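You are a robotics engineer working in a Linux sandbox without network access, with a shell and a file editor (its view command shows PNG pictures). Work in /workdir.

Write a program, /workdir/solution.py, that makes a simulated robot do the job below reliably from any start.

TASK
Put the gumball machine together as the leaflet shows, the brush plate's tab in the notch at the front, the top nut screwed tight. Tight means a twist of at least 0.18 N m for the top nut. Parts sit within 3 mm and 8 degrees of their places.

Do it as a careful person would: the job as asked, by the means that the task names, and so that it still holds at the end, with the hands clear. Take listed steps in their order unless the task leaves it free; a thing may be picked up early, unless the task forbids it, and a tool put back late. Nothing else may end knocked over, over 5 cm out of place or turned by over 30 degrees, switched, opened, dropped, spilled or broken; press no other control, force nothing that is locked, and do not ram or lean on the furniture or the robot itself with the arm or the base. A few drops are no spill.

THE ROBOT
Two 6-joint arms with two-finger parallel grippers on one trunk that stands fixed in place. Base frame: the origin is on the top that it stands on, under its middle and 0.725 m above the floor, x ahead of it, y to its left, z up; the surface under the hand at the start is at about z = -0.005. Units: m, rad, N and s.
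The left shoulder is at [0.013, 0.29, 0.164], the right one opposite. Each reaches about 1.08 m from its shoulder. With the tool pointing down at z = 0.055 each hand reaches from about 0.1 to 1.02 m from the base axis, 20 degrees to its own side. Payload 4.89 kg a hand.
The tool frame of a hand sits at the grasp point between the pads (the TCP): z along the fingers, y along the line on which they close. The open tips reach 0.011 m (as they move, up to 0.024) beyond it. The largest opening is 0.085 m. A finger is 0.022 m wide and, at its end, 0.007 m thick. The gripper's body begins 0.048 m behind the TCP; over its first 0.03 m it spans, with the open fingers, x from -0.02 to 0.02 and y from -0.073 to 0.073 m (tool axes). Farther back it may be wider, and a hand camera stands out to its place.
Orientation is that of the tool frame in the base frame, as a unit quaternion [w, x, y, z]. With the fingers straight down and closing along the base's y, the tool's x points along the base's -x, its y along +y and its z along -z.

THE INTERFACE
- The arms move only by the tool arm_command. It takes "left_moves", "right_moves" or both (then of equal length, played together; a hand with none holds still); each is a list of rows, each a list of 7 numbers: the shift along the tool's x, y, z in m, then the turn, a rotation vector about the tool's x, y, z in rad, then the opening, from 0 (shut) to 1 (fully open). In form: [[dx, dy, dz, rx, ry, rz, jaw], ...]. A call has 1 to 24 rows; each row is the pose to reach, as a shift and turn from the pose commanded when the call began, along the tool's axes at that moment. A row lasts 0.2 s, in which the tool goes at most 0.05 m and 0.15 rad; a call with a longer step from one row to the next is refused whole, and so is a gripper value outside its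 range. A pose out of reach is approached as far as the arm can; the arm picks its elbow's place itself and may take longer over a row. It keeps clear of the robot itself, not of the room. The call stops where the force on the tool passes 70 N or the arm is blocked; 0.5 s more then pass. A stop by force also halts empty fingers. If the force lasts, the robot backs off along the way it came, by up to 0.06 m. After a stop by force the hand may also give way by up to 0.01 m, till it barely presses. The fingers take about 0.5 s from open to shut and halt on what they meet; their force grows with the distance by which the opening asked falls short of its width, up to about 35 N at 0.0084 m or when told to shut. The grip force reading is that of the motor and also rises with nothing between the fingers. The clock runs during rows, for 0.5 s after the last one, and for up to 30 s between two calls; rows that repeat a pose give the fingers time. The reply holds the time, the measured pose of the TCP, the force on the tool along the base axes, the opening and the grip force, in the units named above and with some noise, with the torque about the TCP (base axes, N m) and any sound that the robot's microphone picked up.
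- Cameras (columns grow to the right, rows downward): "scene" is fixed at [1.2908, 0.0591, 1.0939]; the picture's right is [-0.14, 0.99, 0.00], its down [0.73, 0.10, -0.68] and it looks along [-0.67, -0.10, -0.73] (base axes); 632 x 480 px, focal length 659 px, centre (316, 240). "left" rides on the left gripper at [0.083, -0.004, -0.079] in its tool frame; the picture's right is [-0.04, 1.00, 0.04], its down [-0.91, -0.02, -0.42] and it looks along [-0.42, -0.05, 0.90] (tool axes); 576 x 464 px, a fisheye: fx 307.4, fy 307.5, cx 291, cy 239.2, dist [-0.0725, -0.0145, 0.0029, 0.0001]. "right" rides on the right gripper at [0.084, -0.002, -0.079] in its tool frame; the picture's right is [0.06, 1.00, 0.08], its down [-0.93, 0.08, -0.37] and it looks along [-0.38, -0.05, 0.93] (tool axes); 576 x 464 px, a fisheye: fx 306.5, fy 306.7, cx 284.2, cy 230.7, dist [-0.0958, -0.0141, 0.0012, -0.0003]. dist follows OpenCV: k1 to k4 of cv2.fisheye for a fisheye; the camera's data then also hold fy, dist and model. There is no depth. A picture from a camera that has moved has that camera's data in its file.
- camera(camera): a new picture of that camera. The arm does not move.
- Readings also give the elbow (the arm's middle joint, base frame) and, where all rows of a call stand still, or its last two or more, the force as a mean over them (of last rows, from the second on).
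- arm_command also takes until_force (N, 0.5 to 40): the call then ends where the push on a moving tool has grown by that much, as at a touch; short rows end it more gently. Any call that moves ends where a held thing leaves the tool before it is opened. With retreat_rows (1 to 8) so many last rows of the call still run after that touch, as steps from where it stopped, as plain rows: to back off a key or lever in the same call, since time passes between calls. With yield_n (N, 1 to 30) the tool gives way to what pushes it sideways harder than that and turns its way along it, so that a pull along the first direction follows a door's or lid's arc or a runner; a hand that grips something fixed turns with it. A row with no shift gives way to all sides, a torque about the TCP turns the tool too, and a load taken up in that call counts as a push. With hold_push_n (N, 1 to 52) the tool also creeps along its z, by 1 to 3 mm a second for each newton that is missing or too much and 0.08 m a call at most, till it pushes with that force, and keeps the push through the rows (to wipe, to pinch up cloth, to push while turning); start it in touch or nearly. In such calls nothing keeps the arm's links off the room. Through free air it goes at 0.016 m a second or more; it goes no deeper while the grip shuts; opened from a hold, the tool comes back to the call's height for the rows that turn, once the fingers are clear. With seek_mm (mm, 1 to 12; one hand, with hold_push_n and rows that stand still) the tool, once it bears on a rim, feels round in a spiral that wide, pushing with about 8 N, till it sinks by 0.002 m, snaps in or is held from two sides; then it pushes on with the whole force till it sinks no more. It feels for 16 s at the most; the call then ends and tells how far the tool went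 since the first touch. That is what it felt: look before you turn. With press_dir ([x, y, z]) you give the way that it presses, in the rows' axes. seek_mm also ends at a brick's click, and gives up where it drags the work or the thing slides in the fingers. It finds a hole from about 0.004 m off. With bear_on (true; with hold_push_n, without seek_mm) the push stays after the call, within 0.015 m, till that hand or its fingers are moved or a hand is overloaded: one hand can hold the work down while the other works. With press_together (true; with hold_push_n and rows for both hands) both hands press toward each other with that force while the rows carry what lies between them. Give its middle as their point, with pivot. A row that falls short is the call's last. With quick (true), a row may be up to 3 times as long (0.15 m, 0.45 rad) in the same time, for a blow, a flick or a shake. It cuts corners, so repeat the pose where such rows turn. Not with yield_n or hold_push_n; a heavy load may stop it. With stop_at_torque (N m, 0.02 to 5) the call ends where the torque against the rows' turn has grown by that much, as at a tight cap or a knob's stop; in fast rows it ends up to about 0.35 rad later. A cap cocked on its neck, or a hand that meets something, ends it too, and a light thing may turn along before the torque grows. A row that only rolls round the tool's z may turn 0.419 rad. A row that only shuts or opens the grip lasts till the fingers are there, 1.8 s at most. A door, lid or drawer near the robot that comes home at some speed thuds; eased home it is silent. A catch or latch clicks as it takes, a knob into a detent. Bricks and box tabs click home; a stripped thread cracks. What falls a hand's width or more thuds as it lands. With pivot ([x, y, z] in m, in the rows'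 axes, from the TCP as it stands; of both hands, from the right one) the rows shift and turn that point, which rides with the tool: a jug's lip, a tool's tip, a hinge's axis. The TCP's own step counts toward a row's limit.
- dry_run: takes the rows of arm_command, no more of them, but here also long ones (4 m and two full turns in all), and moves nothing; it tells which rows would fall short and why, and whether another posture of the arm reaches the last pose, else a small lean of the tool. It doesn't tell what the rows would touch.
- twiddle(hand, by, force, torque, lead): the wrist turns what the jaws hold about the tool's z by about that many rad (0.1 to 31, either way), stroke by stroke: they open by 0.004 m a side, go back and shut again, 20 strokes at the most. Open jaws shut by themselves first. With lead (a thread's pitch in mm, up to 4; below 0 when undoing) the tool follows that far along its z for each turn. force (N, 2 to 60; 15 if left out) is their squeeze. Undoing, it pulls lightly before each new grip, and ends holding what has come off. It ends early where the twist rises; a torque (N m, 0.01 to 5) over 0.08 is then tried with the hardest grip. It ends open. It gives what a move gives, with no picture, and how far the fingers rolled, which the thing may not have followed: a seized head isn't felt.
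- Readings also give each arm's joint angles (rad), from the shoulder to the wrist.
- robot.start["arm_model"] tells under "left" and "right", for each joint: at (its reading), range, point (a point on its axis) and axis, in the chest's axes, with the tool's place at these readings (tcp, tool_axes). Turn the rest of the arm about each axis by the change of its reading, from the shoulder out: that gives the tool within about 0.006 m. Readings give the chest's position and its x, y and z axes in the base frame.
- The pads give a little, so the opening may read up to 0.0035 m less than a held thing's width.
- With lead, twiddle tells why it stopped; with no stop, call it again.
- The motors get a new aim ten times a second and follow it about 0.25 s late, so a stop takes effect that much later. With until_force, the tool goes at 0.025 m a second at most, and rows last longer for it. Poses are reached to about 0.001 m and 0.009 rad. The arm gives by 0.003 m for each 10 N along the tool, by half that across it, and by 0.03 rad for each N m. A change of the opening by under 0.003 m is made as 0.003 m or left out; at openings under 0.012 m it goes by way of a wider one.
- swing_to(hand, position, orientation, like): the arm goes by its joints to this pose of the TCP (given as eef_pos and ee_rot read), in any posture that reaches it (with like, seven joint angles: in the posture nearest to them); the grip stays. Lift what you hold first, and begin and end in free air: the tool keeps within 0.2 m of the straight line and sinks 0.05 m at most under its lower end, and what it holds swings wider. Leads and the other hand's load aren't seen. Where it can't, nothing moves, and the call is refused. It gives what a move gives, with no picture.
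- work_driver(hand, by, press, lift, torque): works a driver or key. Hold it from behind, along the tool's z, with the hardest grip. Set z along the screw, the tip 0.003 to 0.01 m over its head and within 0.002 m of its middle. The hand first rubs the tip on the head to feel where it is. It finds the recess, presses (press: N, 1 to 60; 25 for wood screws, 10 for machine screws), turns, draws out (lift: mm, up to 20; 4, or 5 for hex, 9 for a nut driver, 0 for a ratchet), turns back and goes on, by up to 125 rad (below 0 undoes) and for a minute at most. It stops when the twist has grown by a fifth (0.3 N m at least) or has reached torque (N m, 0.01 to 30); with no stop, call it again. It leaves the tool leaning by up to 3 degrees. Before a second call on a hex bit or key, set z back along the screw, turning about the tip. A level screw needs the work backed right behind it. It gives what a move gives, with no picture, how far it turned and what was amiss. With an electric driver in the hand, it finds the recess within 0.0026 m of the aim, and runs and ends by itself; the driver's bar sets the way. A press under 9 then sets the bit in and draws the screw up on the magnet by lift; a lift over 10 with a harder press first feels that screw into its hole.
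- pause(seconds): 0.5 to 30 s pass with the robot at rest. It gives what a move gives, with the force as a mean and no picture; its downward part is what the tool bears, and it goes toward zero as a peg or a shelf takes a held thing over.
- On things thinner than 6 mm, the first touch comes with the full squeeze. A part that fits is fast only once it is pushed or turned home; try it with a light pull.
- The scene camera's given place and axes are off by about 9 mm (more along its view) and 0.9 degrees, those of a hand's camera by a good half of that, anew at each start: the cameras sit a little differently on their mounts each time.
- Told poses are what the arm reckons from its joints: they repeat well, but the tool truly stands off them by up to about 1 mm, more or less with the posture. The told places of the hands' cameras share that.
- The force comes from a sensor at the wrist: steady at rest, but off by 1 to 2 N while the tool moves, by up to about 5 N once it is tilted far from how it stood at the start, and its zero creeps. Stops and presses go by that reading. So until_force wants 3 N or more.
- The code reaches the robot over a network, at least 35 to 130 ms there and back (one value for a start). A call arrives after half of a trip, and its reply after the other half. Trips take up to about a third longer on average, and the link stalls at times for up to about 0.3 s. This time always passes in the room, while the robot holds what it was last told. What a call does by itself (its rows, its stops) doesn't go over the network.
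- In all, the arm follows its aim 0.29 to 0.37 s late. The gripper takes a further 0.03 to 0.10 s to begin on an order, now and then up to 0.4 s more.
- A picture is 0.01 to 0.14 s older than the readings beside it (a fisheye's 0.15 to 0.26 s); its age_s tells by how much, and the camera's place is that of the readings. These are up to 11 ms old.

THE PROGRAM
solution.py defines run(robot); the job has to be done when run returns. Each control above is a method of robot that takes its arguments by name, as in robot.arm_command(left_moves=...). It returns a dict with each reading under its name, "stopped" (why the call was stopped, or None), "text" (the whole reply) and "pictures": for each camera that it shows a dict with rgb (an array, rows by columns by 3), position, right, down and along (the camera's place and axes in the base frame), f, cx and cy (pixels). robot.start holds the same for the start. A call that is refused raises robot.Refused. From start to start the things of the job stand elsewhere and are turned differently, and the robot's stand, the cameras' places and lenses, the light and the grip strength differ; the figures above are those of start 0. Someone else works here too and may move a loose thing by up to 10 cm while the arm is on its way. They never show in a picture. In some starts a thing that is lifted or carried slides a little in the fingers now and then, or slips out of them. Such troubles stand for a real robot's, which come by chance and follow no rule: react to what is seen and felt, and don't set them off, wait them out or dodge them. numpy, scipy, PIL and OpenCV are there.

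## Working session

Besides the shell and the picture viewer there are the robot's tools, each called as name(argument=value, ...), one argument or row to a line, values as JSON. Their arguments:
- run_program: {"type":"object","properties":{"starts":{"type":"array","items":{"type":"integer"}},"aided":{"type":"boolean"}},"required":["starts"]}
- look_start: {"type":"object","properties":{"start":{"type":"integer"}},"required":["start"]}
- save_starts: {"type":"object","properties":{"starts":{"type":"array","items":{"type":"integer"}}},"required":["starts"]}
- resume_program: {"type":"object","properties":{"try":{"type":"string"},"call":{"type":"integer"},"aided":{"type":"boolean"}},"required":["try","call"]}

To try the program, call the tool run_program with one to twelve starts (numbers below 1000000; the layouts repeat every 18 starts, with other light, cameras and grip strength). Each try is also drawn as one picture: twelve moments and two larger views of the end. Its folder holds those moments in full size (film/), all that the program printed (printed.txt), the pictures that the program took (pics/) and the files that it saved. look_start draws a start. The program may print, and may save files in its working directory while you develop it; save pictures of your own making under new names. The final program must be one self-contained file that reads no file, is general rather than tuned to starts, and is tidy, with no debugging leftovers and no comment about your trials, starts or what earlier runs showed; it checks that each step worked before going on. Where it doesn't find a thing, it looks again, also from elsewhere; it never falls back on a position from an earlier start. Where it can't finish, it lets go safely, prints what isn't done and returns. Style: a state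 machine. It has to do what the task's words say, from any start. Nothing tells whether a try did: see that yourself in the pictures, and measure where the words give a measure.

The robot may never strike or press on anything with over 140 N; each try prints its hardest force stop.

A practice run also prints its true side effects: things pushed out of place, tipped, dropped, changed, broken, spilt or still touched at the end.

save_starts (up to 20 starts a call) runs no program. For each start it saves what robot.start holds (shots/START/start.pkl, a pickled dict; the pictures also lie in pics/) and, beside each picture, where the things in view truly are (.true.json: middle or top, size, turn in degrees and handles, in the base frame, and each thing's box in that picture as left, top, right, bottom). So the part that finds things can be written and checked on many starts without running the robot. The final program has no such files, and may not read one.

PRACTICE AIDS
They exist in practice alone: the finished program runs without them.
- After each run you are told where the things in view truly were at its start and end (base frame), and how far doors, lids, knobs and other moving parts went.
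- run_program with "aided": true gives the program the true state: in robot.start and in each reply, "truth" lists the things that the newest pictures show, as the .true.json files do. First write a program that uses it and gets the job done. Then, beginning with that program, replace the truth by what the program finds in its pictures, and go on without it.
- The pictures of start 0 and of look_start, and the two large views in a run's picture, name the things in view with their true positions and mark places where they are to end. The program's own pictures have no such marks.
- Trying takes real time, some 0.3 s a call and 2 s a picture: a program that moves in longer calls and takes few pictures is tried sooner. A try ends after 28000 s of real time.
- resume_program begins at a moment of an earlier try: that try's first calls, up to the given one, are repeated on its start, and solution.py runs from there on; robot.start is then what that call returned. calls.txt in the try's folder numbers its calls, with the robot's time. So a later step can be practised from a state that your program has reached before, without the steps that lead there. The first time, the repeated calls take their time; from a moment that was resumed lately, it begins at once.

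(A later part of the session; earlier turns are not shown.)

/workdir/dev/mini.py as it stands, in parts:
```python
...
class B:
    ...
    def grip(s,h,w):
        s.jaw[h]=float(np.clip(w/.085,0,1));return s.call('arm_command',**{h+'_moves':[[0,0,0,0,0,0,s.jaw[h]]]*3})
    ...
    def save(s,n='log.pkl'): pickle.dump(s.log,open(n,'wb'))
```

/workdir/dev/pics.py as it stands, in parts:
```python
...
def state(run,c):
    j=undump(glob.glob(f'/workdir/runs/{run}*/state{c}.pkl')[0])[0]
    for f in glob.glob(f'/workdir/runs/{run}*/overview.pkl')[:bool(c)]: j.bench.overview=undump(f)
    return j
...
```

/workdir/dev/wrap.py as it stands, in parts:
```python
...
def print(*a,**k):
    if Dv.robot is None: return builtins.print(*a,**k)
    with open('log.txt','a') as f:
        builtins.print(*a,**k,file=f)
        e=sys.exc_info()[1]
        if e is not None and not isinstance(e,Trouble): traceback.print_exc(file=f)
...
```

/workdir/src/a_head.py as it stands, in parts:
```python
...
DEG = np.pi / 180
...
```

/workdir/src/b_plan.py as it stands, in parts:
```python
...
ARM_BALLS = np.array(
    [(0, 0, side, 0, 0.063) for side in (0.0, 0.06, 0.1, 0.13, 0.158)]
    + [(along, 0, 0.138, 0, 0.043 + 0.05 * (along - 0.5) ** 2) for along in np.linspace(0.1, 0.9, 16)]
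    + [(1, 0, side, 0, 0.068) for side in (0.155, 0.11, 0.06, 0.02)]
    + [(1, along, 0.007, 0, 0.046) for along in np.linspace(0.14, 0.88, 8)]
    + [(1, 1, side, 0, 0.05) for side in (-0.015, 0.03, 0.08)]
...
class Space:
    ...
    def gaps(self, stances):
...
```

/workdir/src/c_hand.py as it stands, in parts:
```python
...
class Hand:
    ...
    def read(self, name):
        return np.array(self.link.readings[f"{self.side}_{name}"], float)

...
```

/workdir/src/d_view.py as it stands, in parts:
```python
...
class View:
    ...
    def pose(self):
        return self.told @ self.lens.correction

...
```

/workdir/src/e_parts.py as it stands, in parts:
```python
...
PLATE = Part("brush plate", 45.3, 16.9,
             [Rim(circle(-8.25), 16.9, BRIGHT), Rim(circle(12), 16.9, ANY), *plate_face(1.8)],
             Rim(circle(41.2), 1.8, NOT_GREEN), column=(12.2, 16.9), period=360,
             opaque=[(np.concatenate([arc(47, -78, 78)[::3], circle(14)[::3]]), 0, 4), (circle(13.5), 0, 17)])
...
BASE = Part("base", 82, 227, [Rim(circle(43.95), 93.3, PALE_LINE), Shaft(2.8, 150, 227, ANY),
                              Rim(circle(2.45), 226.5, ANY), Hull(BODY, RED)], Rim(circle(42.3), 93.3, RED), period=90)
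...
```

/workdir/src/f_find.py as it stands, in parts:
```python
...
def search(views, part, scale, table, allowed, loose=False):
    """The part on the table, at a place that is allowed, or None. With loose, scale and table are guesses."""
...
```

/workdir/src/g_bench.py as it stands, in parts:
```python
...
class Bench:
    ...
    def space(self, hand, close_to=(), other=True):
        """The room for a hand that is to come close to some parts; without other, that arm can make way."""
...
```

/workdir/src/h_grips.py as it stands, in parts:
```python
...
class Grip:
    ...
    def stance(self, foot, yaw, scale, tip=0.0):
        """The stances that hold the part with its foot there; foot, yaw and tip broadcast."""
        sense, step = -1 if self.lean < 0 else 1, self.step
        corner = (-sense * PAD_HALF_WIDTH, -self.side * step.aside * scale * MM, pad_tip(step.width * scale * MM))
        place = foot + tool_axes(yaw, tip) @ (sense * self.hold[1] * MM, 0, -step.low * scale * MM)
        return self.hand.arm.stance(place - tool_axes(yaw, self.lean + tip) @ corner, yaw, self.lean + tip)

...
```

```bash
cd /workdir && cat src/a_head.py src/b_plan.py
```

```text
"""Put the gumball machine together: wheel, brush plate, sleeve, gasket, globe, lid, top nut.

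The job is a state machine (class Job, at the end of the file). Below it lie, in this order:
geometry, arm kinematics and path planning, the hands, pictures, the parts' outlines and
their fit to pictures, and the search for things on the table. Units are m, rad, N and s.
"""
import contextlib
import copy
import itertools
import re
from dataclasses import dataclass, replace
from enum import Enum, auto
from functools import cached_property

import cv2
import numpy as np
from scipy import ndimage, optimize
from scipy.spatial.transform import Rotation


class Trouble(Exception):
    """A step did not work; the state machine decides how to go on."""


# ---------------------------------------------------------------------------------------------
# Geometry
# ---------------------------------------------------------------------------------------------

MM = 0.001
DEG = np.pi / 180
UP = np.array([0.0, 0.0, 1.0])
QUARTER_TURN = np.array([[0, 1], [-1, 0]])


def frame(position=(0, 0, 0), axes=np.eye(3)):
    """A 4 x 4 pose."""
    pose = np.eye(4)
    pose[:3, :3], pose[:3, 3] = axes, position
    return pose


def rotation(vector):
    return cv2.Rodrigues(np.asarray(vector, float))[0]


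def rotation_vector(axes):
    return Rotation.from_matrix(axes).as_rotvec()


def inverse(pose):
    return frame(-pose[:3, :3].T @ pose[:3, 3], pose[:3, :3].T)


def apply(pose, points):
    return np.asarray(points) @ pose[:3, :3].T + pose[:3, 3]


def shifted(pose, shift):
    return frame(shift) @ pose


def turned(pose, vector, about):
    """The pose turned by a rotation vector about a point, both in the base frame."""
    axes = rotation(vector)
    return frame(about - axes @ about, axes) @ pose


def upright(position, yaw=0.0):
    return frame(position, rotation(yaw * UP))


def yaw_of(pose):
    return np.arctan2(pose[1, 0], pose[0, 0])


def tilt_of(pose):
    return np.arccos(np.clip(pose[2, 2], -1, 1))


def heading(angle):
    """Level unit vectors with these azimuths."""
    return np.stack([np.cos(angle), np.sin(angle), np.zeros_like(angle, float)], -1)


def azimuth(vector):
    return np.arctan2(vector[..., 1], vector[..., 0])


def wrap(angle):
    return (angle + np.pi) % (2 * np.pi) - np.pi


def length(vectors):
    return np.linalg.norm(vectors, axis=-1)


def unit(vectors):
    return vectors / (length(vectors)[..., None] + 1e-12)


def all_round(count):
    return np.arange(count) * 2 * np.pi / count


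# ---------------------------------------------------------------------------------------------
# Arm kinematics and path planning
#
# A "stance" is (swing, reach, height, turn, lean): the azimuth of the arm's plane, the place of
# the wrist in that plane, the azimuth (from that plane) toward which the hand's back leans, and
# that lean. With a positive lean the hand's camera comes to stand over the finger tips.
# ---------------------------------------------------------------------------------------------

UPPER_ARM, FOREARM, WRIST_SIDE, WRIST_OUT, WRIST_TO_TCP = 0.425, 0.392, 0.134, 0.1, 0.242
SWING, REACH, HEIGHT, TURN, LEAN = range(5)
STANCE_METRES = np.array([0.6, 1.0, 1.0, 0.22, 0.26])
MAX_OPENING = 0.085
PAD_HALF_WIDTH, PAD_TIP = 0.011, 0.0235

# Balls that cover an arm: share of the upper arm, of the forearm, offset sideways and along
# the second wrist axis, radius.
ARM_BALLS = np.array(
    [(0, 0, side, 0, 0.063) for side in (0.0, 0.06, 0.1, 0.13, 0.158)]
    + [(along, 0, 0.138, 0, 0.043 + 0.05 * (along - 0.5) ** 2) for along in np.linspace(0.1, 0.9, 16)]
    + [(1, 0, side, 0, 0.068) for side in (0.155, 0.11, 0.06, 0.02)]
    + [(1, along, 0.007, 0, 0.046) for along in np.linspace(0.14, 0.88, 8)]
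    + [(1, 1, side, 0, 0.05) for side in (-0.015, 0.03, 0.08)]
    + [(1, 1, WRIST_SIDE, out, 0.05) for out in (-0.02, 0.015, 0.055)])
SHOULDER_BALLS, UPPER_BALLS, FOREARM_BALLS = 5, 21, 30

# Balls (x, y, z, radius) that cover the mast between the arms.
MAST_BALLS = np.array(
    [(0, 0, 0.03, 0.06), (0.04, 0, 0.08, 0.04), (-0.05, 0, 0.09, 0.04), (-0.09, 0, 0.09, 0.04)]
    + [(-0.01 - 0.165 * up, 0, 0.09 + 0.69 * up, 0.035) for up in np.linspace(0, 1, 20)]
    + [(-0.13, y, 0.85, 0.07) for y in (-0.05, 0.05)])


def tool_axes(yaw, lean):
    """Tool axes (columns) of a hand whose back leans toward the azimuth yaw."""
    yaw, lean = np.broadcast_arrays(yaw, lean)
    back, cos, sin = heading(yaw), np.cos(lean)[..., None], np.sin(lean)[..., None]
    return np.stack([sin * UP - cos * back, heading(yaw + np.pi / 2), -sin * back - cos * UP], -1)


def raised(stances, rise):
    return stances + rise * np.eye(5)[HEIGHT]


def pad_tip(opening):
    """How far the finger tips reach beyond the TCP; they swing on links of 57 mm."""
    return PAD_TIP - 0.057 + np.sqrt(0.057 ** 2 - (opening / 2 - 0.0052) ** 2)


def finger_solids(opening):
    """Corners (tool frame) of convex bodies that cover what a hand's camera sees of the hand."""
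    half, tip = opening / 2, pad_tip(opening) + 0.0005
    pad = 0.0115, [(half, tip), (half + 0.008, tip), (half + 0.014, tip - 0.005),
                   (half + 0.014, tip - 0.04), (half, tip - 0.04)]
    inner_link = 0.02, [(half + 0.003, tip - 0.038), (half + 0.016, tip - 0.038), (0.025, -0.065), (0.003, -0.06)]
    outer_link = 0.012, [(half + 0.01, tip - 0.041), (half + 0.032, tip - 0.044), (0.064 + half / 4, -0.066),
                         (0.02, -0.08)]
    palm = 0.016, [(0, -0.047), (0.03, -0.047), (0.06, -0.08), (0, -0.08)]
    return [np.array([(x, side * y, z) for x in (-depth, depth) for y, z in corners])
            for depth, corners in (pad, inner_link, outer_link, palm) for side in (1, -1)]


def hand_balls(opening, camera):
    """Balls (x, y, z, radius) in the tool frame that cover a hand; the pads come last."""
    half = opening / 2
    balls = [(0, 0, z, 0.05) for z in (-0.262, -0.23, -0.195, -0.16)]
    balls += [(0, 0, -0.122, 0.045), (0, 0, -0.072, 0.03), (-0.044, 0, -0.098, 0.028),
              (camera[0], camera[1], camera[2] - 0.022, 0.026)]
    for y, z, radius in ((0.05, -0.08, 0.026), (0.05, -0.055, 0.026), (half + 0.018, -0.03, 0.023),
                         (half + 0.006, -0.008, 0.015), (half + 0.005, 0.011, 0.016)):
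        balls += [(0, y, z, radius), (0, -y, z, radius)]
    return np.array(balls)


class Kinematics:
    """One arm; the left one is the mirror image of the right one."""

    def __init__(self, side, start):
        model = start["arm_model"][side]
        self.mirror = 1 if side == "right" else -1
        self.shoulder = np.add(model["point"][0], start["chest position"])
        self.limits = np.delete(model["range"], 2, 0) + [0.07, -0.07]

    def stance(self, tcp, yaw, lean, backward=False):
        """Stances that put the TCP at these places; all arguments broadcast."""
        wrist = tcp - WRIST_TO_TCP * tool_axes(yaw, lean)[..., 2]
        out = (wrist - self.shoulder)[..., :2]
        reach = np.sqrt(np.maximum(length(out) ** 2 - WRIST_SIDE ** 2, 0)) * (-1 if backward else 1)
        swing = wrap(azimuth(out) - self.mirror * np.arctan2(WRIST_SIDE, reach))
        return np.stack(np.broadcast_arrays(swing, reach, wrist[..., 2], wrap(yaw - swing), lean), -1)

    def stance_of(self, pose, backward=False):
        lean = np.arctan2(pose[2, 0], -pose[2, 2])
        return self.stance(pose[:3, 3], azimuth(pose[:3, 1]) - np.pi / 2, lean, backward)

    def tool(self, stances):
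        """TCP and tool axes."""
        swing, reach, height, turn, lean = np.moveaxis(stances, -1, 0)
        axes = tool_axes(swing + turn, lean)
        wrist = (self.shoulder * [1, 1, 0] + reach[..., None] * heading(swing) + height[..., None] * UP
                 + self.mirror * WRIST_SIDE * heading(swing + np.pi / 2))
        return wrist + WRIST_TO_TCP * axes[..., 2], axes

    def pose(self, stance):
        return frame(*self.tool(stance))

    def joints(self, stances):
        """Joint angles of stances (N x 5), and their ease: how far within the arm's range they lie."""
        swing, reach, height, turn, lean = stances.T
        axes = tool_axes(self.mirror * turn, lean)
        pitch = np.arctan2(-axes[:, 0, 2], -axes[:, 2, 2])
        outward = np.stack([np.cos(pitch), 0 * pitch, -np.sin(pitch)], -1)
        ahead = reach - WRIST_OUT * outward[:, 0]
        above = height - WRIST_OUT * outward[:, 2] - self.shoulder[2]
        bend = (ahead ** 2 + above ** 2 - UPPER_ARM ** 2 - FOREARM ** 2) / (2 * UPPER_ARM * FOREARM)
        elbow = np.arccos(np.clip(bend, -1, 1))
        lift = np.arctan2(ahead, above) - np.arctan2(FOREARM * np.sin(elbow),
                                                     UPPER_ARM + FOREARM * np.cos(elbow))
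        roll = np.arctan2(np.sum(outward * axes[..., 1], -1), -np.sum(outward * axes[..., 0], -1))
        joints = np.stack([self.mirror * swing, lift, elbow, lift + elbow - pitch,
                           np.arccos(axes[:, 1, 2]), roll], -1)
        inside = np.min(np.minimum(joints - self.limits[:, 0], self.limits[:, 1] - joints), -1)
        return joints, np.min([inside, elbow - 0.3, np.abs(reach) - 0.06, 2.47 - joints[:, 4]], 0)

    def balls(self, stances, in_tool):
        """Centres (N x B x 3) and radii of the balls that cover the arm and ride on its tool."""
        joints, _ = self.joints(stances)
        ahead = heading(stances[:, SWING])

        def in_plane(angle):
            return np.sin(angle)[:, None] * ahead + np.cos(angle)[:, None] * UP

        forearm = joints[:, 1] + joints[:, 2]
        links = np.stack([UPPER_ARM * in_plane(joints[:, 1]), FOREARM * in_plane(forearm),
                          self.mirror * heading(stances[:, SWING] + np.pi / 2),
                          in_plane(forearm - joints[:, 3] + np.pi / 2)], 1)
        tcp, axes = self.tool(stances)
        centres = np.concatenate([self.shoulder + ARM_BALLS[:, :4] @ links,
                                  tcp[:, None] + in_tool[:, :3] @ axes.transpose(0, 2, 1)], 1)
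        return centres, np.concatenate([ARM_BALLS[:, 4], in_tool[:, 3]])


def ball_gaps(centres, others, radii):
    """Distance of each centre (N x B x 3) from the nearest of other balls (M x 3 or N x M x 3)."""
    squares = (np.sum(centres ** 2, -1)[..., None] + np.sum(others ** 2, -1)[..., None, :]
               - 2 * centres @ np.swapaxes(others, -1, -2))
    return np.min(np.sqrt(np.maximum(squares, 0)) - radii, -1)


class Space:
    """The free room of one arm, with paths through it.

    posts are upright cylinders (x, y, radius, top, whether the gripper is meant to come close);
    solids are convex, each given by its planes (outward normal, offset); balls cover the rest of
    the robot; load covers what the hand holds; swing is where the arm stands now.
    """

    CLUTTER_HEIGHT = 0.045

    def __init__(self, arm, swing, hand, load, table, posts, solids, balls):
        self.arm, self.table, self.solids = arm, table, solids
        self.in_tool = np.concatenate([hand, load])
        self.posts = posts
        self.balls = np.concatenate([balls, MAST_BALLS])
        self.load_from = len(ARM_BALLS) + len(hand)
        self.random = np.random.default_rng(0)
        self.swings = [self.last_swing(swing, sense) for sense in (-1, 1)]

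    def last_swing(self, swing, sense):
        """How far the arm can swing before its shoulder meets something."""
        stances = np.outer(swing + sense * all_round(120), np.eye(5)[SWING]) + (0, 0.4, 0.6, 0, 0)
        gaps = self.gaps(stances)[:, :SHOULDER_BALLS].min(1)
        return stances[np.append(np.flatnonzero(gaps < min(0.004, gaps[0] - 0.001)), -1)[0], SWING]

    def clearance(self, stances):
        """The least of the arm's ease and its gaps to anything else."""
        shape, stances = np.shape(stances)[:-1], np.reshape(stances, (-1, 5))
        result = np.where(np.searchsorted(self.swings, stances[:, SWING]) == 1, self.arm.joints(stances)[1], -1)
        reached = np.flatnonzero(result > -0.1)
        for first in range(0, len(reached), 200):
            batch = reached[first:first + 200]
            result[batch] = np.minimum(result[batch], self.gaps(stances[batch]).min(1))
        return result.reshape(shape)

    def gaps(self, stances):
        centres, radii = self.arm.balls(stances, self.in_tool)
        gaps = ball_gaps(centres, self.balls[:, :3], self.balls[:, 3])

        def limit(balls, distance):
            gaps[:, balls] = np.minimum(gaps[:, balls], distance)

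        for x, y, radius, top, close in self.posts:
            balls = slice(len(ARM_BALLS) + 4 if close else None)
            aside, above = length(centres[:, balls, :2] - (x, y)) - radius, centres[:, balls, 2] - top
            limit(balls, np.hypot(np.maximum(aside, 0), np.maximum(above, 0)))
        for planes in self.solids:
            limit(slice(None), np.max(centres @ planes[:, :3].T - planes[:, 3], -1))
        links, hand = slice(SHOULDER_BALLS, len(ARM_BALLS)), slice(len(ARM_BALLS), self.load_from - 4)
        limit(links, centres[:, links, 2] - self.table - self.CLUTTER_HEIGHT)
        limit(hand, centres[:, hand, 2] - self.table + 0.04)
        limit(slice(self.load_from, None), centres[:, self.load_from:, 2] - self.table)
        wrist, gripper = slice(FOREARM_BALLS, None), slice(len(ARM_BALLS) + 4, None)
        foot = self.arm.shoulder - np.outer([0.06, 0.13], UP)
        limit(wrist, ball_gaps(centres[:, wrist], foot, np.array([0.075, 0.1])))
        limit(wrist, ball_gaps(centres[:, wrist], centres[:, :UPPER_BALLS], radii[:UPPER_BALLS]))
        forearm = slice(UPPER_BALLS, FOREARM_BALLS + 3)
        limit(gripper, ball_gaps(centres[:, gripper], centres[:, forearm], radii[forearm]))
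        gaps -= radii
        gaps[:, :SHOULDER_BALLS + 2] *= 4       # the shoulder moves on a fixed circle: it needs less room
        return gaps

    @staticmethod
    def line(start, goal, step=0.012):
        count = int(length((goal - start) * STANCE_METRES) / step) + 2
        return np.linspace(start, goal, count)

    def checker(self, start, goal, berth):
        """A test of stances on a way between two ends, near which the berth may be narrower."""
        ends = np.array([start, goal])
        room = self.clearance(ends)

        def passable(stances):
            apart = length((stances[:, None] - ends) * STANCE_METRES)
            needed = np.where(apart < 0.05, room, np.maximum(room, 0) + 0.25 * (apart - 0.05)).min(1) - 0.003
            return (np.all(np.abs(np.diff(stances, axis=0)) < 1)
                    and np.all((self.clearance(stances) >= np.minimum(berth, needed)) | (apart[:, 0] < 0.02)))
        return passable

    def path(self, start, goal):
        """Stances from start to goal with as wide a berth as can be had, or None."""
        if self.clearance(goal) < -0.05 or self.gaps(goal[None]).min() < 0:
            return None

        def free(first, second):
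            return passable(self.line(first, second))

        for berth, search in ((0.04, self.arch), (0.025, self.arch), (0.025, self.tree),
                              (0.012, self.arch), (0.012, self.tree), (0.002, self.tree)):
            passable = self.checker(start, goal, berth)
            path = search(start, goal, free)
            if path:
                return self.shortened(path, free)
        return None

    @staticmethod
    def arch(start, goal, free):
        """Up, across and down, as low as will do; a hand that leans less turns more freely."""
        for lean, rise in itertools.product((90 * DEG, 49 * DEG), (0.0, 0.05, 0.1, 0.16, 0.22)):
            first, last = start.copy(), goal.copy()
            first[HEIGHT] = last[HEIGHT] = max(start[HEIGHT], goal[HEIGHT]) + rise
            first[LEAN], last[LEAN] = min(start[LEAN], lean), min(goal[LEAN], lean)
            if free(first, last) and free(start, first) and free(last, goal):
                return [start, first, last, goal]
        return None

    def tree(self, start, goal, free):
        """Two random trees, grown from both ends till they meet."""
        low, high = np.minimum(start, goal), np.maximum(start, goal)
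        low = np.minimum(low, [low[SWING] - 0.7, 0.15, 0.3, -2.9, 35 * DEG])
        high = np.maximum(high, [high[SWING] + 0.7, 0.75, 0.72, 2.9, 0])
        trees = [[[start]], [[goal]]]
        for attempt in range(500):
            target = self.random.uniform(low, high)
            tips = {}
            for which in (attempt % 2, 1 - attempt % 2):
                branches = trees[which]
                apart = length((np.array([branch[-1] for branch in branches]) - target) * STANCE_METRES)
                branch = branches[np.argmin(apart)]
                for stance in self.line(branch[-1], target, 0.08)[1:]:
                    if not free(branch[-1], stance):
                        break
                    branch = branch + [stance]
                    branches.append(branch)
                tips[which], target = branch, branch[-1]
            if np.allclose(tips[0][-1], tips[1][-1]):
                return tips[0] + tips[1][-2::-1]
        return None

    @staticmethod
    def shortened(path, free):
        kept, here = [path[0]], 0
        while here < len(path) - 1:
            here = next(there for there in range(len(path) - 1, here, -1)
                        if there == here + 1 or free(path[here], path[there]))
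            kept.append(path[here])
        return kept
```

```bash
cd /workdir && rm -f /tmp/v.png && python -c "
from PIL import Image
a=[Image.open('runs/070_start526/film/'+n) for n in ('05_87s.png','06_112s.png','08_143s.png','09_164s.png')]
w,h=a[0].size
m=Image.new('RGB',(2*w,2*h))
for i,x in enumerate(a): m.paste(x,((i%2)*w,(i//2)*h))
m.save('/tmp/v.png');print(m.size)"; sed -n 33,40p runs/070_start526/calls.txt | cut -c1-200; cat dev/pics.py
```

```text
(1280, 800)
33 98.6 s arm_command
34 102.7 s arm_command
35 106.4 s arm_command
36 107.7 s arm_command
37 109.2 s arm_command
38 110.1 s arm_command
39 111.2 s arm_command
40 112.3 s arm_command
exec(open('/workdir/dev/off.py').read())
exec(open('/workdir/dev/wrap.py').read())
def pic(run,i): return undump(glob.glob(f'/workdir/runs/{run}*/pic{i:03d}.pkl')[0])
def held(p): return replace(p['held'],pose=p['tool']@p['held'].pose)
def show(run,I,cols=3,scale=.8): mont([pic(run,i)['view'].rgb for i in I],cols,scale=scale)
if len(sys.argv)>2 and sys.argv[0].endswith('pics.py'):
    if os.path.exists('/tmp/v.png'): os.remove('/tmp/v.png')
    show(sys.argv[1],[int(a) for a in sys.argv[2:]])
def state(run,c):
    j=undump(glob.glob(f'/workdir/runs/{run}*/state{c}.pkl')[0])[0]
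    for f in glob.glob(f'/workdir/runs/{run}*/overview.pkl')[:bool(c)]: j.bench.overview=undump(f)
    return j
def sideview(p,h=(60,110),r=70,res=.2,g=5,c=None):
    v=p['view'];b=p['things'][BASE];s=p['scale'];c=b.position if c is None else c;a=azimuth(v.eye-c)
    return plane(dict(rgb=v.rgb),c,s*heading(a+np.pi/2),s*UP,(-r,r),h,res,.8,g,v.pixels)
def job_after_survey(run):
    j=state(run,0);b=j.bench;P=[];i=0
    while True:
        try: p=pic(run,i)
        except IndexError: return None
        if p['state']!='SURVEY': break
        P.append(p);i+=1
    f=glob.glob(f'/workdir/runs/{run}*')[0]+'/survey.pkl'
    if os.path.exists(f): L,b.leaflets=undump(f)
    else:
        L={}
        for h in b.hands:
            own=[q['view'] for q in P[:10] if q['side']==h.side];L[h.side]=own[0].lens
            for v in own: v.lens=own[0].lens
            calibrate_aim(own);calibrate_place(own,h.mount,h.read('width'));calibrate_colour(own)
        for q in P[10:]+[p]: L[q['side']]=q['view'].lens
    for q in P: q['view'].lens=L[q['side']];q['view'].clear=q['view'].unblocked()
    b.overview=[q['view'] for q in P];b.things,b.scale,b.table=p['things'],p['scale'],p['table'];b.link.readings=P[-1]['readings'];b.handled=set()
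    if not os.path.exists(f): b.leaflets=[replace(l,table=b.table) for l in find_leaflets(b.overview[:10],FEET)];dump((L,b.leaflets),f)
    return j
RUNS18=["042_start126",'037_start37','042_start128','037_start39','041_start58','042_start131','037_start42']+['041_start%d'%i for i in (79,80,81,82)]+['042_start137']+['041_start%d'%i for i in range(84,90)]
FEET=np.array([(.06,.42,.03),(.06,-.42,.03)])
```

View /tmp/v.png

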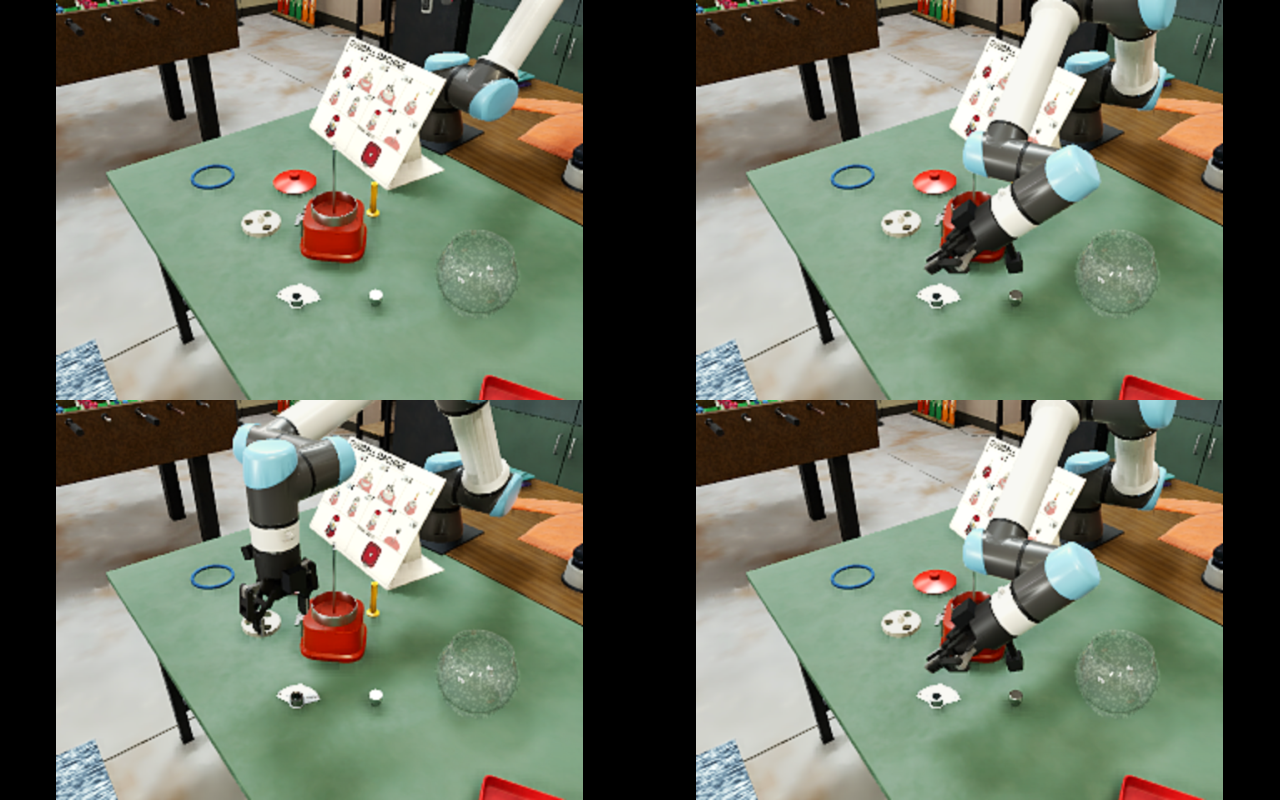

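```bash
cd /workdir && cat src/g_bench.py src/c_hand.py
```

```text
# ---------------------------------------------------------------------------------------------
# The bench: what stands where, and how the arms get about
# ---------------------------------------------------------------------------------------------

PARTS = (WHEEL, PLATE, SLEEVE, GASKET, GLOBE, LID, NUT)
HIGH_WRIST, HOVER, LOW = 0.66, 0.1, 0.04
WORK_RADIUS, TALLEST = 0.53, 0.28       # farther from the base, things so tall may stand unseen
ARMS_APART = 0.01                       # the robot lets its arms come no closer


class Bench:
    """things holds the base and the parts on the table; built lists those on the machine.

    Parts that were handled may have fallen over.
    """

    def __init__(self, robot):
        self.link = Link(robot)
        self.hands = [Hand(self.link, side) for side in ("left", "right")]
        self.scale, self.table = 1.06, -0.005
        self.things, self.handled, self.built, self.leaflets, self.overview = {}, set(), [], [], []

    def other(self, hand):
        return self.hands[hand is self.hands[0]]

    def view(self, hand, picture, close=False):
        """With close, the view is of what is at the fingers: the arms can only be behind that."""
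        balls = np.concatenate([hand.balls()[:2 + len(ARM_BALLS)], self.other(hand).balls(), MAST_BALLS])
        fingers = [apply(hand.pose(), corners) for corners in finger_solids(hand.read("width"))]
        return View(picture, hand.lens, balls[:0 if close else None], fingers)

    def look(self, hand, close=False):
        return self.view(hand, self.link.call("camera", camera=hand.side)["pictures"][hand.side], close)

    # Moving

    def space(self, hand, close_to=(), other=True):
        """The room for a hand that is to come close to some parts; without other, that arm can make way."""
        posts = [(*thing.post(), part in close_to or thing.part in close_to)
                 for part, thing in self.things.items() if part is not BASE]
        if BASE in self.things:
            base = self.things[BASE]
            posts += [(*base.position[:2], radius * self.scale * MM, base.point(height)[2], BASE in close_to)
                      for radius, height in [(80, 70), (48, 98), (8, 232)] + [(67, 200)] * (GLOBE in self.built)]
        balls = self.other(hand).balls()[:None if other else 3]
        balls[3:, 3] += ARMS_APART
        return Space(hand.arm, hand.stance()[SWING], hand.shape(), hand.load_shape(), self.table, posts,
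                     [leaflet.planes() for leaflet in self.leaflets], balls)

    def travel(self, hand, stance, close_to=()):
        path = self.space(hand, close_to).path(hand.stance(), stance)
        if path is None:
            raise Trouble(f"no free way for the {hand.side} arm")
        hand.follow(path)

    def carry(self, hand, goal, keep_off):
        """Take the load to a tool pose: low over the table where there is room, and up only that far from it."""
        ends = hand.stance(), hand.arm.stance_of(goal)
        first, last = (np.array([*apply(hand.arm.pose(end), hand.load.position), end[SWING] + end[TURN], end[LEAN]])
                       for end in ends)
        keep_off = min(keep_off, length((first - last)[:2]))
        passable = self.space(hand, other=False).checker(*ends, 0.012)
        for height, aside, share, lean in itertools.product(
                (LOW, 0.07, 0.11, 0.16), (0, 0.6, -0.6, 1.2, -1.2), (1, 0.5, 0), (90 * DEG, 49 * DEG)):
            beside = (last[:3] + keep_off * heading(azimuth(first - last) + aside))[:2]
            level, yaw, lean = self.table + height, first[3] + share * (last - first)[3], min(lean, last[4])
            route = np.array([first, (*first[:2], level, first[3], lean), (*beside, level, yaw, lean),
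                              (*beside, last[2], yaw, lean), last])
            route = route[[True, *(np.abs(np.diff(route[:-1], axis=0)).max(1) > 0.02), True]]
            stances = hand.stances_for(np.concatenate([np.linspace(*leg, 30) for leg in itertools.pairwise(route)]))
            if passable(stances):
                self.make_way(hand, stances[::-15][::-1])
                if self.space(hand).checker(*ends, 0.012)(stances):
                    return hand.follow(route, hand.stances_for)
        self.make_way(hand, ends[1:])
        self.travel(hand, ends[1])

    def make_way(self, hand, stances):
        """Put the other arm where it leaves this hand room for these stances and the ways between them."""
        idle = self.other(hand)
        route = np.concatenate([np.linspace(*leg, 6) for leg in itertools.pairwise([hand.stance(), *stances])])
        centres, radii = hand.arm.balls(route, hand.shape())
        parked = np.array([idle.stance()] + [(swing, reach, HIGH_WRIST, idle.stance()[TURN], 0)
                                             for swing in np.arange(-2.6, 2.61, 0.13) for reach in (0.2, 0.4)])
        idle_centres, idle_radii = idle.arm.balls(parked, idle.shape())
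        room = np.min(ball_gaps(idle_centres, centres.reshape(-1, 3), np.tile(radii, len(route))) - idle_radii, 1)
        space = self.space(idle)
        turning = np.linspace(parked * [0, 1, 1, 1, 1] + parked[0] * [1, 0, 0, 0, 0], parked, 12)[2:]
        free = self.space(idle, other=False).clearance(turning).min(0) > 0.02
        worth = np.minimum(room, 0.12) - 0.03 * np.abs(parked[:, SWING] - parked[0, SWING]) - 1.0 * ~free
        for best in np.argsort(-worth)[:3]:
            if worth[best] < min(room[0], 0.12) + 0.005:
                return
            path = space.path(parked[0], parked[best])
            if path:
                return idle.follow(path)

    def room_to_unknown(self, hand, stances):
        """How far the hand keeps from whatever stands outside of the work area."""
        centres, radii = hand.arm.balls(stances, hand.shape())
        room = centres[..., 2] - self.table - TALLEST
        if BASE in self.things:
            room = np.maximum(room, WORK_RADIUS - length((centres - self.things[BASE].position)[..., :2]))
        return (room - radii)[:, len(ARM_BALLS):].min(1)

    def look_at(self, point, distance, taken=()):
        """A view of a point from above, from as far as can be from the views that were taken."""
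        yaws, leans, farther = map(np.ravel, np.meshgrid(all_round(24), np.array([0, 25, 45]) * DEG, (0, 0.09, 0.22)))
        axes, options = tool_axes(yaws, leans), []
        for hand in self.hands:
            eyes = point - (distance + farther[:, None]) * (axes @ hand.mount[:3, 2])
            stances = hand.arm.stance(eyes - axes @ hand.mount[:3, 3], yaws, leans)
            room = np.minimum(self.space(hand, other=False).clearance(stances), self.room_to_unknown(hand, stances))
            worth = 4 * np.minimum(room, 0.04) - 0.06 * length((stances - hand.stance()) * STANCE_METRES)
            worth += np.min([length(eyes - view.eye) for view in taken] or [0], 0) - 3.5 * farther
            options += [(worth[at], hand, stances[at]) for at in np.flatnonzero(room > 0.012)]
        for _, hand, stance in sorted(options, key=lambda option: -option[0])[:12:3]:
            with contextlib.suppress(Trouble):
                self.make_way(hand, [stance])
                self.travel(hand, stance)
                return self.look(hand)
        raise Trouble("no place to look from")

    # Finding

    def look_round(self):
        """Raise both hands over all that may stand on the table, look about, and calibrate the cameras."""
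        views = {hand: [self.view(hand, self.link.robot.start["pictures"][hand.side])] for hand in self.hands}
        for hand in self.hands:
            start, high = hand.stance(), hand.stance()
            high[HEIGHT] = HIGH_WRIST
            upward = np.linspace(start, high, 12)
            high[REACH] = np.clip(start[REACH], 0.3, 0.58) if start[REACH] > 0 else -0.22
            hand.follow([start, *upward[hand.arm.joints(upward)[1] > 0][-1:], high])
        for hand, own in views.items():
            stance = hand.stance()
            sense = 1 if stance[TURN] > 0 else -1
            for turn, lean in ((2.2, 40), (1.1, -5), (0, 45), (-1.1, -5), (-2.2, 40)):
                stance[[TURN, LEAN]] = sense * turn, lean * DEG
                with contextlib.suppress(Trouble):
                    self.travel(hand, stance)
                    own.append(self.look(hand))
            self.draw_in(hand)
            calibrate_aim(own)
            calibrate_place(own, hand.mount, hand.read("width"))
            for view in own:
                view.clear = view.unblocked()
            calibrate_colour(own)
        return sum(views.values(), [])

    def draw_in(self, hand):
        """Bring the hand upright and near its shoulder; an arm that reaches backward comes round to the front."""
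        stance = hand.stance()
        backward = stance[REACH] < 0
        stance[[REACH, HEIGHT, LEAN]] = (-0.2, 0.74, 0) if backward else (0.35, HIGH_WRIST, 0)
        self.travel(hand, stance)
        if backward:
            stance[REACH] = 0.2
            hand.swing_to(stance)

    def may_lie(self, part, place):
        """A part of this machine lies near its base (other nuts lie farther off); only a ring lies round a part."""
        apart = {other: length((thing.position - place)[:2]) for other, thing in self.things.items()
                 if other is not part and (part is not GASKET or other is BASE)}
        return (apart.get(BASE, 0) < {NUT: 0.48, GLOBE: 1.2}.get(part, 0.65)
                and all(distance > other.radius * MM * (0.85 if other in (BASE, PLATE) else 1)
                        for other, distance in apart.items()))

    def on_machine(self, point):
        return length((point - self.things[BASE].position)[:2]) < 0.06

    def find(self, part, views, loose=False, where=lambda place: True):
        """Search the views for a part on the table; whether it was found."""
        def allowed(place):
            return where(place) and self.may_lie(part, place)

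        found = [search(views, looks, self.scale, self.table, allowed, loose)
                 for looks in [part] + (FALLEN.get(part, []) if part in self.handled else [])]
        if any(found):
            self.things[part] = max(filter(None, found), key=lambda thing: merit(thing, nearest_views(views, thing)))
        return any(found)

    def hunt(self, parts, views, middle, **limits):
        """Find these parts, looking from ever more places round the middle where they don't show."""
        spots = [middle + reach * out for reach, count in ((0, 1), (0.2, 5), (0.4, 9))
                 for out in heading(all_round(count))]

        def known(spot):
            points = spot + 0.07 * heading(all_round(12))
            return sum(np.mean(sample(view.clear * (view.paper < 0.5), view.pixels(points), cv2.INTER_NEAREST))
                       / length(view.eye - spot) ** 2 for view in views)

        missing = [part for part in parts if not self.find(part, views, **limits)]
        while missing and spots:
            spots.sort(key=lambda spot: known(spot) + 15 * length(spot - middle))
            with contextlib.suppress(Trouble):
                views.append(self.look_at(spots.pop(0), 0.36 if {BASE, GLOBE}.isdisjoint(missing) else 0.46))
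                missing = [part for part in missing if not self.find(part, views, **limits)]
        if missing:
            raise Trouble("not found: " + ", ".join(part.name for part in missing))

    def track_down(self, part, views, middle):
        """Find a part that has moved, and make sure of it in two new views."""
        tried = []
        while len(tried) < 7:
            self.hunt([part], views, middle, where=lambda place: all(length(place[:2] - old) > 0.02 for old in tried))
            tried.append(self.things[part].middle[:2])
            views = views + self.look_twice(self.things[part].middle, 0.2 + 1.5 * part.radius * MM)
            if self.find(part, views[-2:], where=lambda place: length(place[:2] - tried[-1]) < 0.06):
                return
        raise Trouble(f"the {part.name} does not show clearly")

    def look_twice(self, point, distance):
        first = self.look_at(point, distance)
        return [first, self.look_at(point, distance, taken=[first])]

    def check_base(self, height):
        """Make sure of the base's place; two views of the machine, aimed at that height."""
        views = self.look_twice(self.things[BASE].point(height), 0.29)
        base = self.things[BASE].fitted(views, on_the_level(BASE), 0.012)
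        if base.agreement < (0.25 if GLOBE in self.built else 0.4):
            return self.measure_base()
        self.things[BASE] = base
        return views

    def survey(self):
        views = self.look_round()
        self.leaflets = find_leaflets(views, np.array([hand.balls()[1, :3] for hand in self.hands]))
        plain = [self.things[part] for part in (BASE, WHEEL, LID, GASKET) if self.find(part, views, loose=True)]
        if plain:
            self.scale, self.table = np.median([(thing.scale, thing.position[2]) for thing in plain], 0)
        self.find(GLOBE, views)
        self.hunt([BASE], views, np.array([0.45, 0, self.table]))
        self.overview = views + self.measure_base(views)
        self.leaflets = [replace(leaflet, table=self.table) for leaflet in self.leaflets]
        self.hunt([GLOBE, WHEEL, LID, GASKET, SLEEVE, PLATE, NUT], self.overview, self.things[BASE].position)

    def free_spots(self, part):
        """Places where the table is bare, those with much room and near the part first."""
        base, here = self.things[BASE].position, np.append(self.things[part].middle[:2], self.table)
        spots = np.concatenate([centre + reach * heading(all_round(1 + int(100 * reach)))
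                                for centre, reaches in ((base, (0.19, 0.24, 0.29, 0.35)), (here, (0, 0.06, 0.12)))
                                for reach in reaches])
        room = np.min([length(spots - thing.position) - other.radius * self.scale * MM
                       for other, thing in self.things.items() if other is not part], 0) - part.radius * MM
        worth = np.minimum(room, 0.1) - 0.25 * length(spots - here)
        patch = np.concatenate([(part.radius + 35) * MM * share * heading(all_round(10)) for share in (0.2, 0.6, 1)])
        return (spots[at] for at in np.argsort(-worth) if room[at] > 0.04 and all(
            share_of(self.overview, point[None], lambda view: view.table) > 0.6 for point in spots[at] + patch))

    def measure_base(self, far_views=()):
        """Take the base's size, height and front from close by; the views that were taken for it."""
        views = []
        while len(views) < 6:
            views.append(self.look_at(self.things[BASE].point(70), 0.34, taken=views))
            base = self.things[BASE].fitted(views, on_the_level(BASE, 0.001, 0.005), 0.006)
            if base.judged(views[-1:]).agreement < 0.4:
                views = views[-1:]
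                self.hunt([BASE], views, base.position)
                far_views = []
                continue
            sides = [replace(base, pose=base.pose @ upright((0, 0, 0), turn)) for turn in all_round(4)]
            chrome = [np.mean([0.5] + [1 - red for view in [*views, *far_views] for red in face_colours(side, view)])
                      for side in sides]
            if len(views) >= 3 and np.diff(np.sort(chrome))[-1] > 0.25:
                self.things[BASE] = sides[np.argmax(chrome)]
                self.scale, self.table = base.scale, base.position[2]
                return views
        raise Trouble("the front of the base was not made out")


def face_colours(base, view):
    """Which points on the base's front are red in a view: on the coin plate, none are."""
    points = at_height(polyline((62, -15), (62, 15)), 42) * MM
    facing = unit(apply(inverse(base.pose), view.eye) - points * base.scale)[:, 0] > 0.12
    pixels = view.pixels(apply(base.sized, points))
    return np.float32(sample(view.red, pixels, cv2.INTER_NEAREST))[
        facing & (sample(view.clear, pixels, cv2.INTER_NEAREST) > 0)]

# ---------------------------------------------------------------------------------------------
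# The hands
# ---------------------------------------------------------------------------------------------

class Link:
    """The way to the robot; it keeps the newest readings."""

    def __init__(self, robot):
        self.robot, self.readings = robot, robot.start

    def call(self, control, **arguments):
        try:
            reply = getattr(self.robot, control)(**arguments)
        except self.robot.Refused as refusal:
            raise Trouble(f"{control} was refused: {refusal}") from refusal
        if "left_eef_pos" in reply:
            self.readings = reply
        return reply


class Hand:
    """One arm with its gripper and camera; load is the thing that it holds, in the tool frame."""

    ROWS_PER_CALL = 24

    def __init__(self, link, side):
        self.link, self.side = link, side
        self.arm = Kinematics(side, link.readings)
        self.opening = MAX_OPENING
        self.load = None
        self.mount = inverse(self.pose()) @ told_pose(link.readings["pictures"][side])
        self.lens = Lens(link.readings["pictures"][side])

    def read(self, name):
        return np.array(self.link.readings[f"{self.side}_{name}"], float)

    def pose(self):
        return frame(self.read("eef_pos"), Rotation.from_quat(np.roll(self.read("ee_rot"), -1)).as_matrix())

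    def joints(self):
        return np.delete(self.read("joint angles"), 2)

    def stance(self):
        return min((self.arm.stance_of(self.pose(), backward) for backward in (False, True)),
                   key=lambda stance: abs(wrap(self.arm.mirror * stance[SWING] - self.joints()[0])))

    def shut(self):
        return self.read("width") < 0.0015

    def carried(self):
        """The load in the base frame."""
        return replace(self.load, pose=self.pose() @ self.load.pose)

    def shape(self, opening=None):
        return hand_balls(self.read("width") if opening is None else opening, self.mount[:3, 3])

    def load_shape(self):
        return self.load.balls() if self.load else np.zeros((0, 4))

    def balls(self):
        """Balls (x, y, z, radius) that cover the arm with its foot and its load."""
        centres, radii = self.arm.balls(self.stance()[None], np.concatenate([self.shape(), self.load_shape()]))
        foot = [(*self.arm.shoulder[:2], 0.1, 0.07), (*self.arm.shoulder[:2], 0.03, 0.09)]
        return np.concatenate([foot, np.column_stack([centres[0], radii])])

    def rows(self, poses):
        steps = [inverse(self.pose()) @ pose for pose in poses]
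        return [[*map(float, step[:3, 3]), *map(float, rotation_vector(step[:3, :3])),
                 float(self.opening / MAX_OPENING)] for step in steps]

    def play(self, poses, **options):
        """Go through the poses, one to a row; whether a stop that the options ask for ended it early."""
        for batch in np.array_split(np.array(poses), -(-len(poses) // self.ROWS_PER_CALL)):
            stopped = self.link.call("arm_command", **{f"{self.side}_moves": self.rows(batch)}, **options)["stopped"]
            if self.load and self.shut():
                raise Trouble(f"the {self.load.part.name} slipped out of the fingers")
            if stopped and not options:
                raise Trouble(stopped)
            if stopped:
                return True
            give = 0.012 + 0.0005 * options.get("until_force", 0)
            if length(self.pose()[:3, 3] - batch[-1][:3, 3]) > give and "hold_push_n" not in options:
                raise Trouble(f"the {self.side} arm fell short")
        return False

    def move(self, goal, speed=0.1, rest=0, **options):
        """Go to a pose in a straight line, and rest there for so many rows."""
        start = self.pose()
        shift, turn = goal[:3, 3] - start[:3, 3], rotation_vector(goal[:3, :3] @ start[:3, :3].T)
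        count = int(max(length(shift) / (0.2 * speed), length(turn) / 0.1)) + 1
        poses = [frame(start[:3, 3] + share * shift, rotation(share * turn) @ start[:3, :3])
                 for share in np.arange(1, count + 1) / count]
        return self.play(poses + [goal] * rest, **options)

    def feel(self, shift, force):
        """Move slowly by the shift; whether a push of that force ended the move early."""
        speed = max(0.012, length(shift) / 4.6)
        return self.move(shifted(self.pose(), shift), speed, until_force=force)

    def stances_for(self, places):
        """The stances that bring the load's foot to these places (x, y, z, the hand's yaw and lean)."""
        yaws, leans = places[:, 3], places[:, 4]
        return self.arm.stance(places[:, :3] - tool_axes(yaws, leans) @ self.load.position, yaws, leans)

    def follow(self, path, to_stances=np.asarray):
        """Go along a path, slowing to a rest at each corner."""
        poses, speed = [], 0.13 if self.load else 0.2
        for first, second in itertools.pairwise(path):
            stances = to_stances(np.linspace(first, second, 21))
            tcp, axes = self.arm.tool(stances)
            turns = rotation_vector(axes[1:] @ axes[:-1].transpose(0, 2, 1))
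            count = int(20 * max(length(np.diff(tcp, axis=0)).max() / (0.2 * speed),
                                 length(turns).max() / (0.65 * speed),
                                 np.abs(np.diff(stances[:, SWING])).max() / (0.5 * speed))) + 1
            shares = np.cumsum([0.5] + [1] * (count - 1) + [0.35, 0.15, 0]) / count
            poses += map(self.arm.pose, to_stances(first + np.outer(shares, second - first)))
        self.play(poses + poses[-1:])

    def swing_to(self, stance):
        pose = self.arm.pose(stance)
        self.link.call("swing_to", hand=self.side, position=pose[:3, 3].tolist(),
                       orientation=np.roll(Rotation.from_matrix(pose[:3, :3]).as_quat(), 1).tolist(),
                       like=np.insert(self.arm.joints(stance[None])[0][0], 2, 0).tolist())

    def grip(self, opening):
        """Ask for an opening; the opening that the fingers reach."""
        self.opening = float(np.clip(opening, 0, MAX_OPENING))
        self.play([self.pose()] * 2)
        return float(self.read("width"))
```

```bash
cd /workdir && cat > /tmp/t.py <<'E'
exec(open('/workdir/dev/pics.py').read())
for c in (37,58):
    j=state('070_start526',c);b=j.bench;h=j.hand
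    sp=b.space(h,[PLATE],other=False)
    g=sp.gaps(h.stance()[None])[0]
    print(h.side,h.stance().round(3),j.grip.pick_yaw/DEG,[(i,round(g[i]*1000,1)) for i in np.argsort(g)[:5]],len(ARM_BALLS))
    print(b.things[BASE].position,b.scale,h.pose()[:3,3],sp.posts)
E
python /tmp/t.py; grep -n "" runs/070_start526/replies.txt | sed -n 1,3p | cut -c1-300; cat runs/070_start526/printed.txt | head
```

```text
1:--- 1 arm_command {}
2:time: 3.0
3:left_eef_pos: [0.5484, 0.116, 0.4176]Traceback (most recent call last):
  File "/tmp/t.py", line 3, in <module>
    j=state('070_start526',c);b=j.bench;h=j.hand
  File "<string>", line 10, in state
  File "<string>", line 17, in undump
  File "<string>", line 16, in persistent_load
KeyError: 'S7'
```

```bash
cd /workdir && cat > /tmp/t.py <<'E'
exec(open('/workdir/dev/pics.py').read())
j=state('070_start526',32);b=j.bench
import re
txt=open('/workdir/runs/070_start526/replies.txt').read()
for c in (37,58):
    blk=txt.split(f'--- {c} ')[1].split('--- ')[0]
    print(blk[:900])
    r=dict(b.link.readings)
    for k in ('right_eef_pos','right_ee_rot','right_joint angles'):
        r[k]=eval(re.search(k+r': (.*)',blk)[1])
    b.link.readings=r
    h=b.hands[1]
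    sp=b.space(h,[PLATE],other=False)
    g=sp.gaps(h.stance()[None])[0]
    print(h.side,h.stance().round(3),[(i,round(g[i]*1000,1)) for i in np.argsort(g)[:5]],len(ARM_BALLS))
    print(b.things[BASE].position,b.scale,h.pose()[:3,3])
E
python /tmp/t.py
```

```text
arm_command {}
time: 109.2
left_eef_pos: [0.1384, 0.1928, 0.4152]
left_ee_rot: [0.003, 0.709, 0.705, -0.002]
left_force: [0.3, 0.2, -0.1]
left_moment: [-0.02, 0.05, 0.01]
left_width: 0.0852
left_grasp_force: 0.0
left_joint angles: [0.642, -0.661, 0.0, 1.819, 1.162, 1.567, -0.934]
left_elbow: [-0.1531, 0.5711, 0.4988]
right_eef_pos: [0.7991, -0.1396, 0.0828]
right_ee_rot: [0.369, 0.373, 0.837, -0.157]
right_force: [-2.0, -0.6, 1.8]
right_moment: [0.21, -0.08, 0.2]
right_width: 0.0151
right_grasp_force: 0.1
right_joint angles: [0.405, 0.852, 0.0, 1.351, 2.552, 2.335, 1.101]
right_elbow: [0.3509, -0.2878, 0.4441]
right joints allow a turn about the tool's z of: [1.92, -4.014]
the right forearm leant on something, up to 53 N
chest position: [0.0002, 0.0, 0.1639]
chest axes: [[1.0, -0.0001, 0.0002], [0.0001, 1.0, -0.0001], [-0.0002, 0.0001, 1.0]]
hardest press of base, trunk or arm so far: 40
right [ 0.406  0.732  0.247 -1.239 -0.825] [(np.int64(33), np.float64(11.7)), (np.int64(32), np.float64(18.1)), (np.int64(31), np.float64(25.7)), (np.int64(52), np.float64(43.7)), (np.int64(36), np.float64(47.2))] 39
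[ 0.6257 -0.2474 -0.0057] 1.053658521599493 [ 0.7991 -0.1396  0.0828]
arm_command {}
time: 161.2
left_eef_pos: [0.1385, 0.1928, 0.4152]
left_ee_rot: [0.003, 0.709, 0.705, -0.002]
left_force: [0.1, -0.1, 0.1]
left_moment: [0.03, 0.01, 0.01]
left_width: 0.0852
left_grasp_force: 0.0
left_joint angles: [0.642, -0.661, 0.0, 1.819, 1.162, 1.567, -0.934]
left_elbow: [-0.1528, 0.5711, 0.4992]
right_eef_pos: [0.7982, -0.1402, 0.0842]
right_ee_rot: [0.365, 0.371, 0.839, -0.158]
right_force: [-2.2, -0.9, 1.6]
right_moment: [0.22, -0.1, 0.25]
right_width: 0.0151
right_grasp_force: 0.1
right_joint angles: [0.403, 0.845, 0.0, 1.353, 2.541, 2.33, 1.1]
right_elbow: [0.3499, -0.2891, 0.446]
right joints allow a turn about the tool's z of: [1.92, -4.014]
the right forearm leant on something, up to 90 N
chest position: [0.0002, 0.0, 0.1639]
chest axes: [[1.0, -0.0001, 0.0001], [0.0001, 1.0, 0.0], [-0.0001, 0.0, 1.0]]
hardest press of base, trunk or arm so far: 40 N
stops so 
right [ 0.404  0.73   0.25  -1.234 -0.818] [(np.int64(33), np.float64(9.8)), (np.int64(32), np.float64(16.9)), (np.int64(31), np.float64(26.1)), (np.int64(52), np.float64(43.6)), (np.int64(34), np.float64(46.7))] 39
[ 0.6257 -0.2474 -0.0057] 1.053658521599493 [ 0.7982 -0.1402  0.0842]
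```

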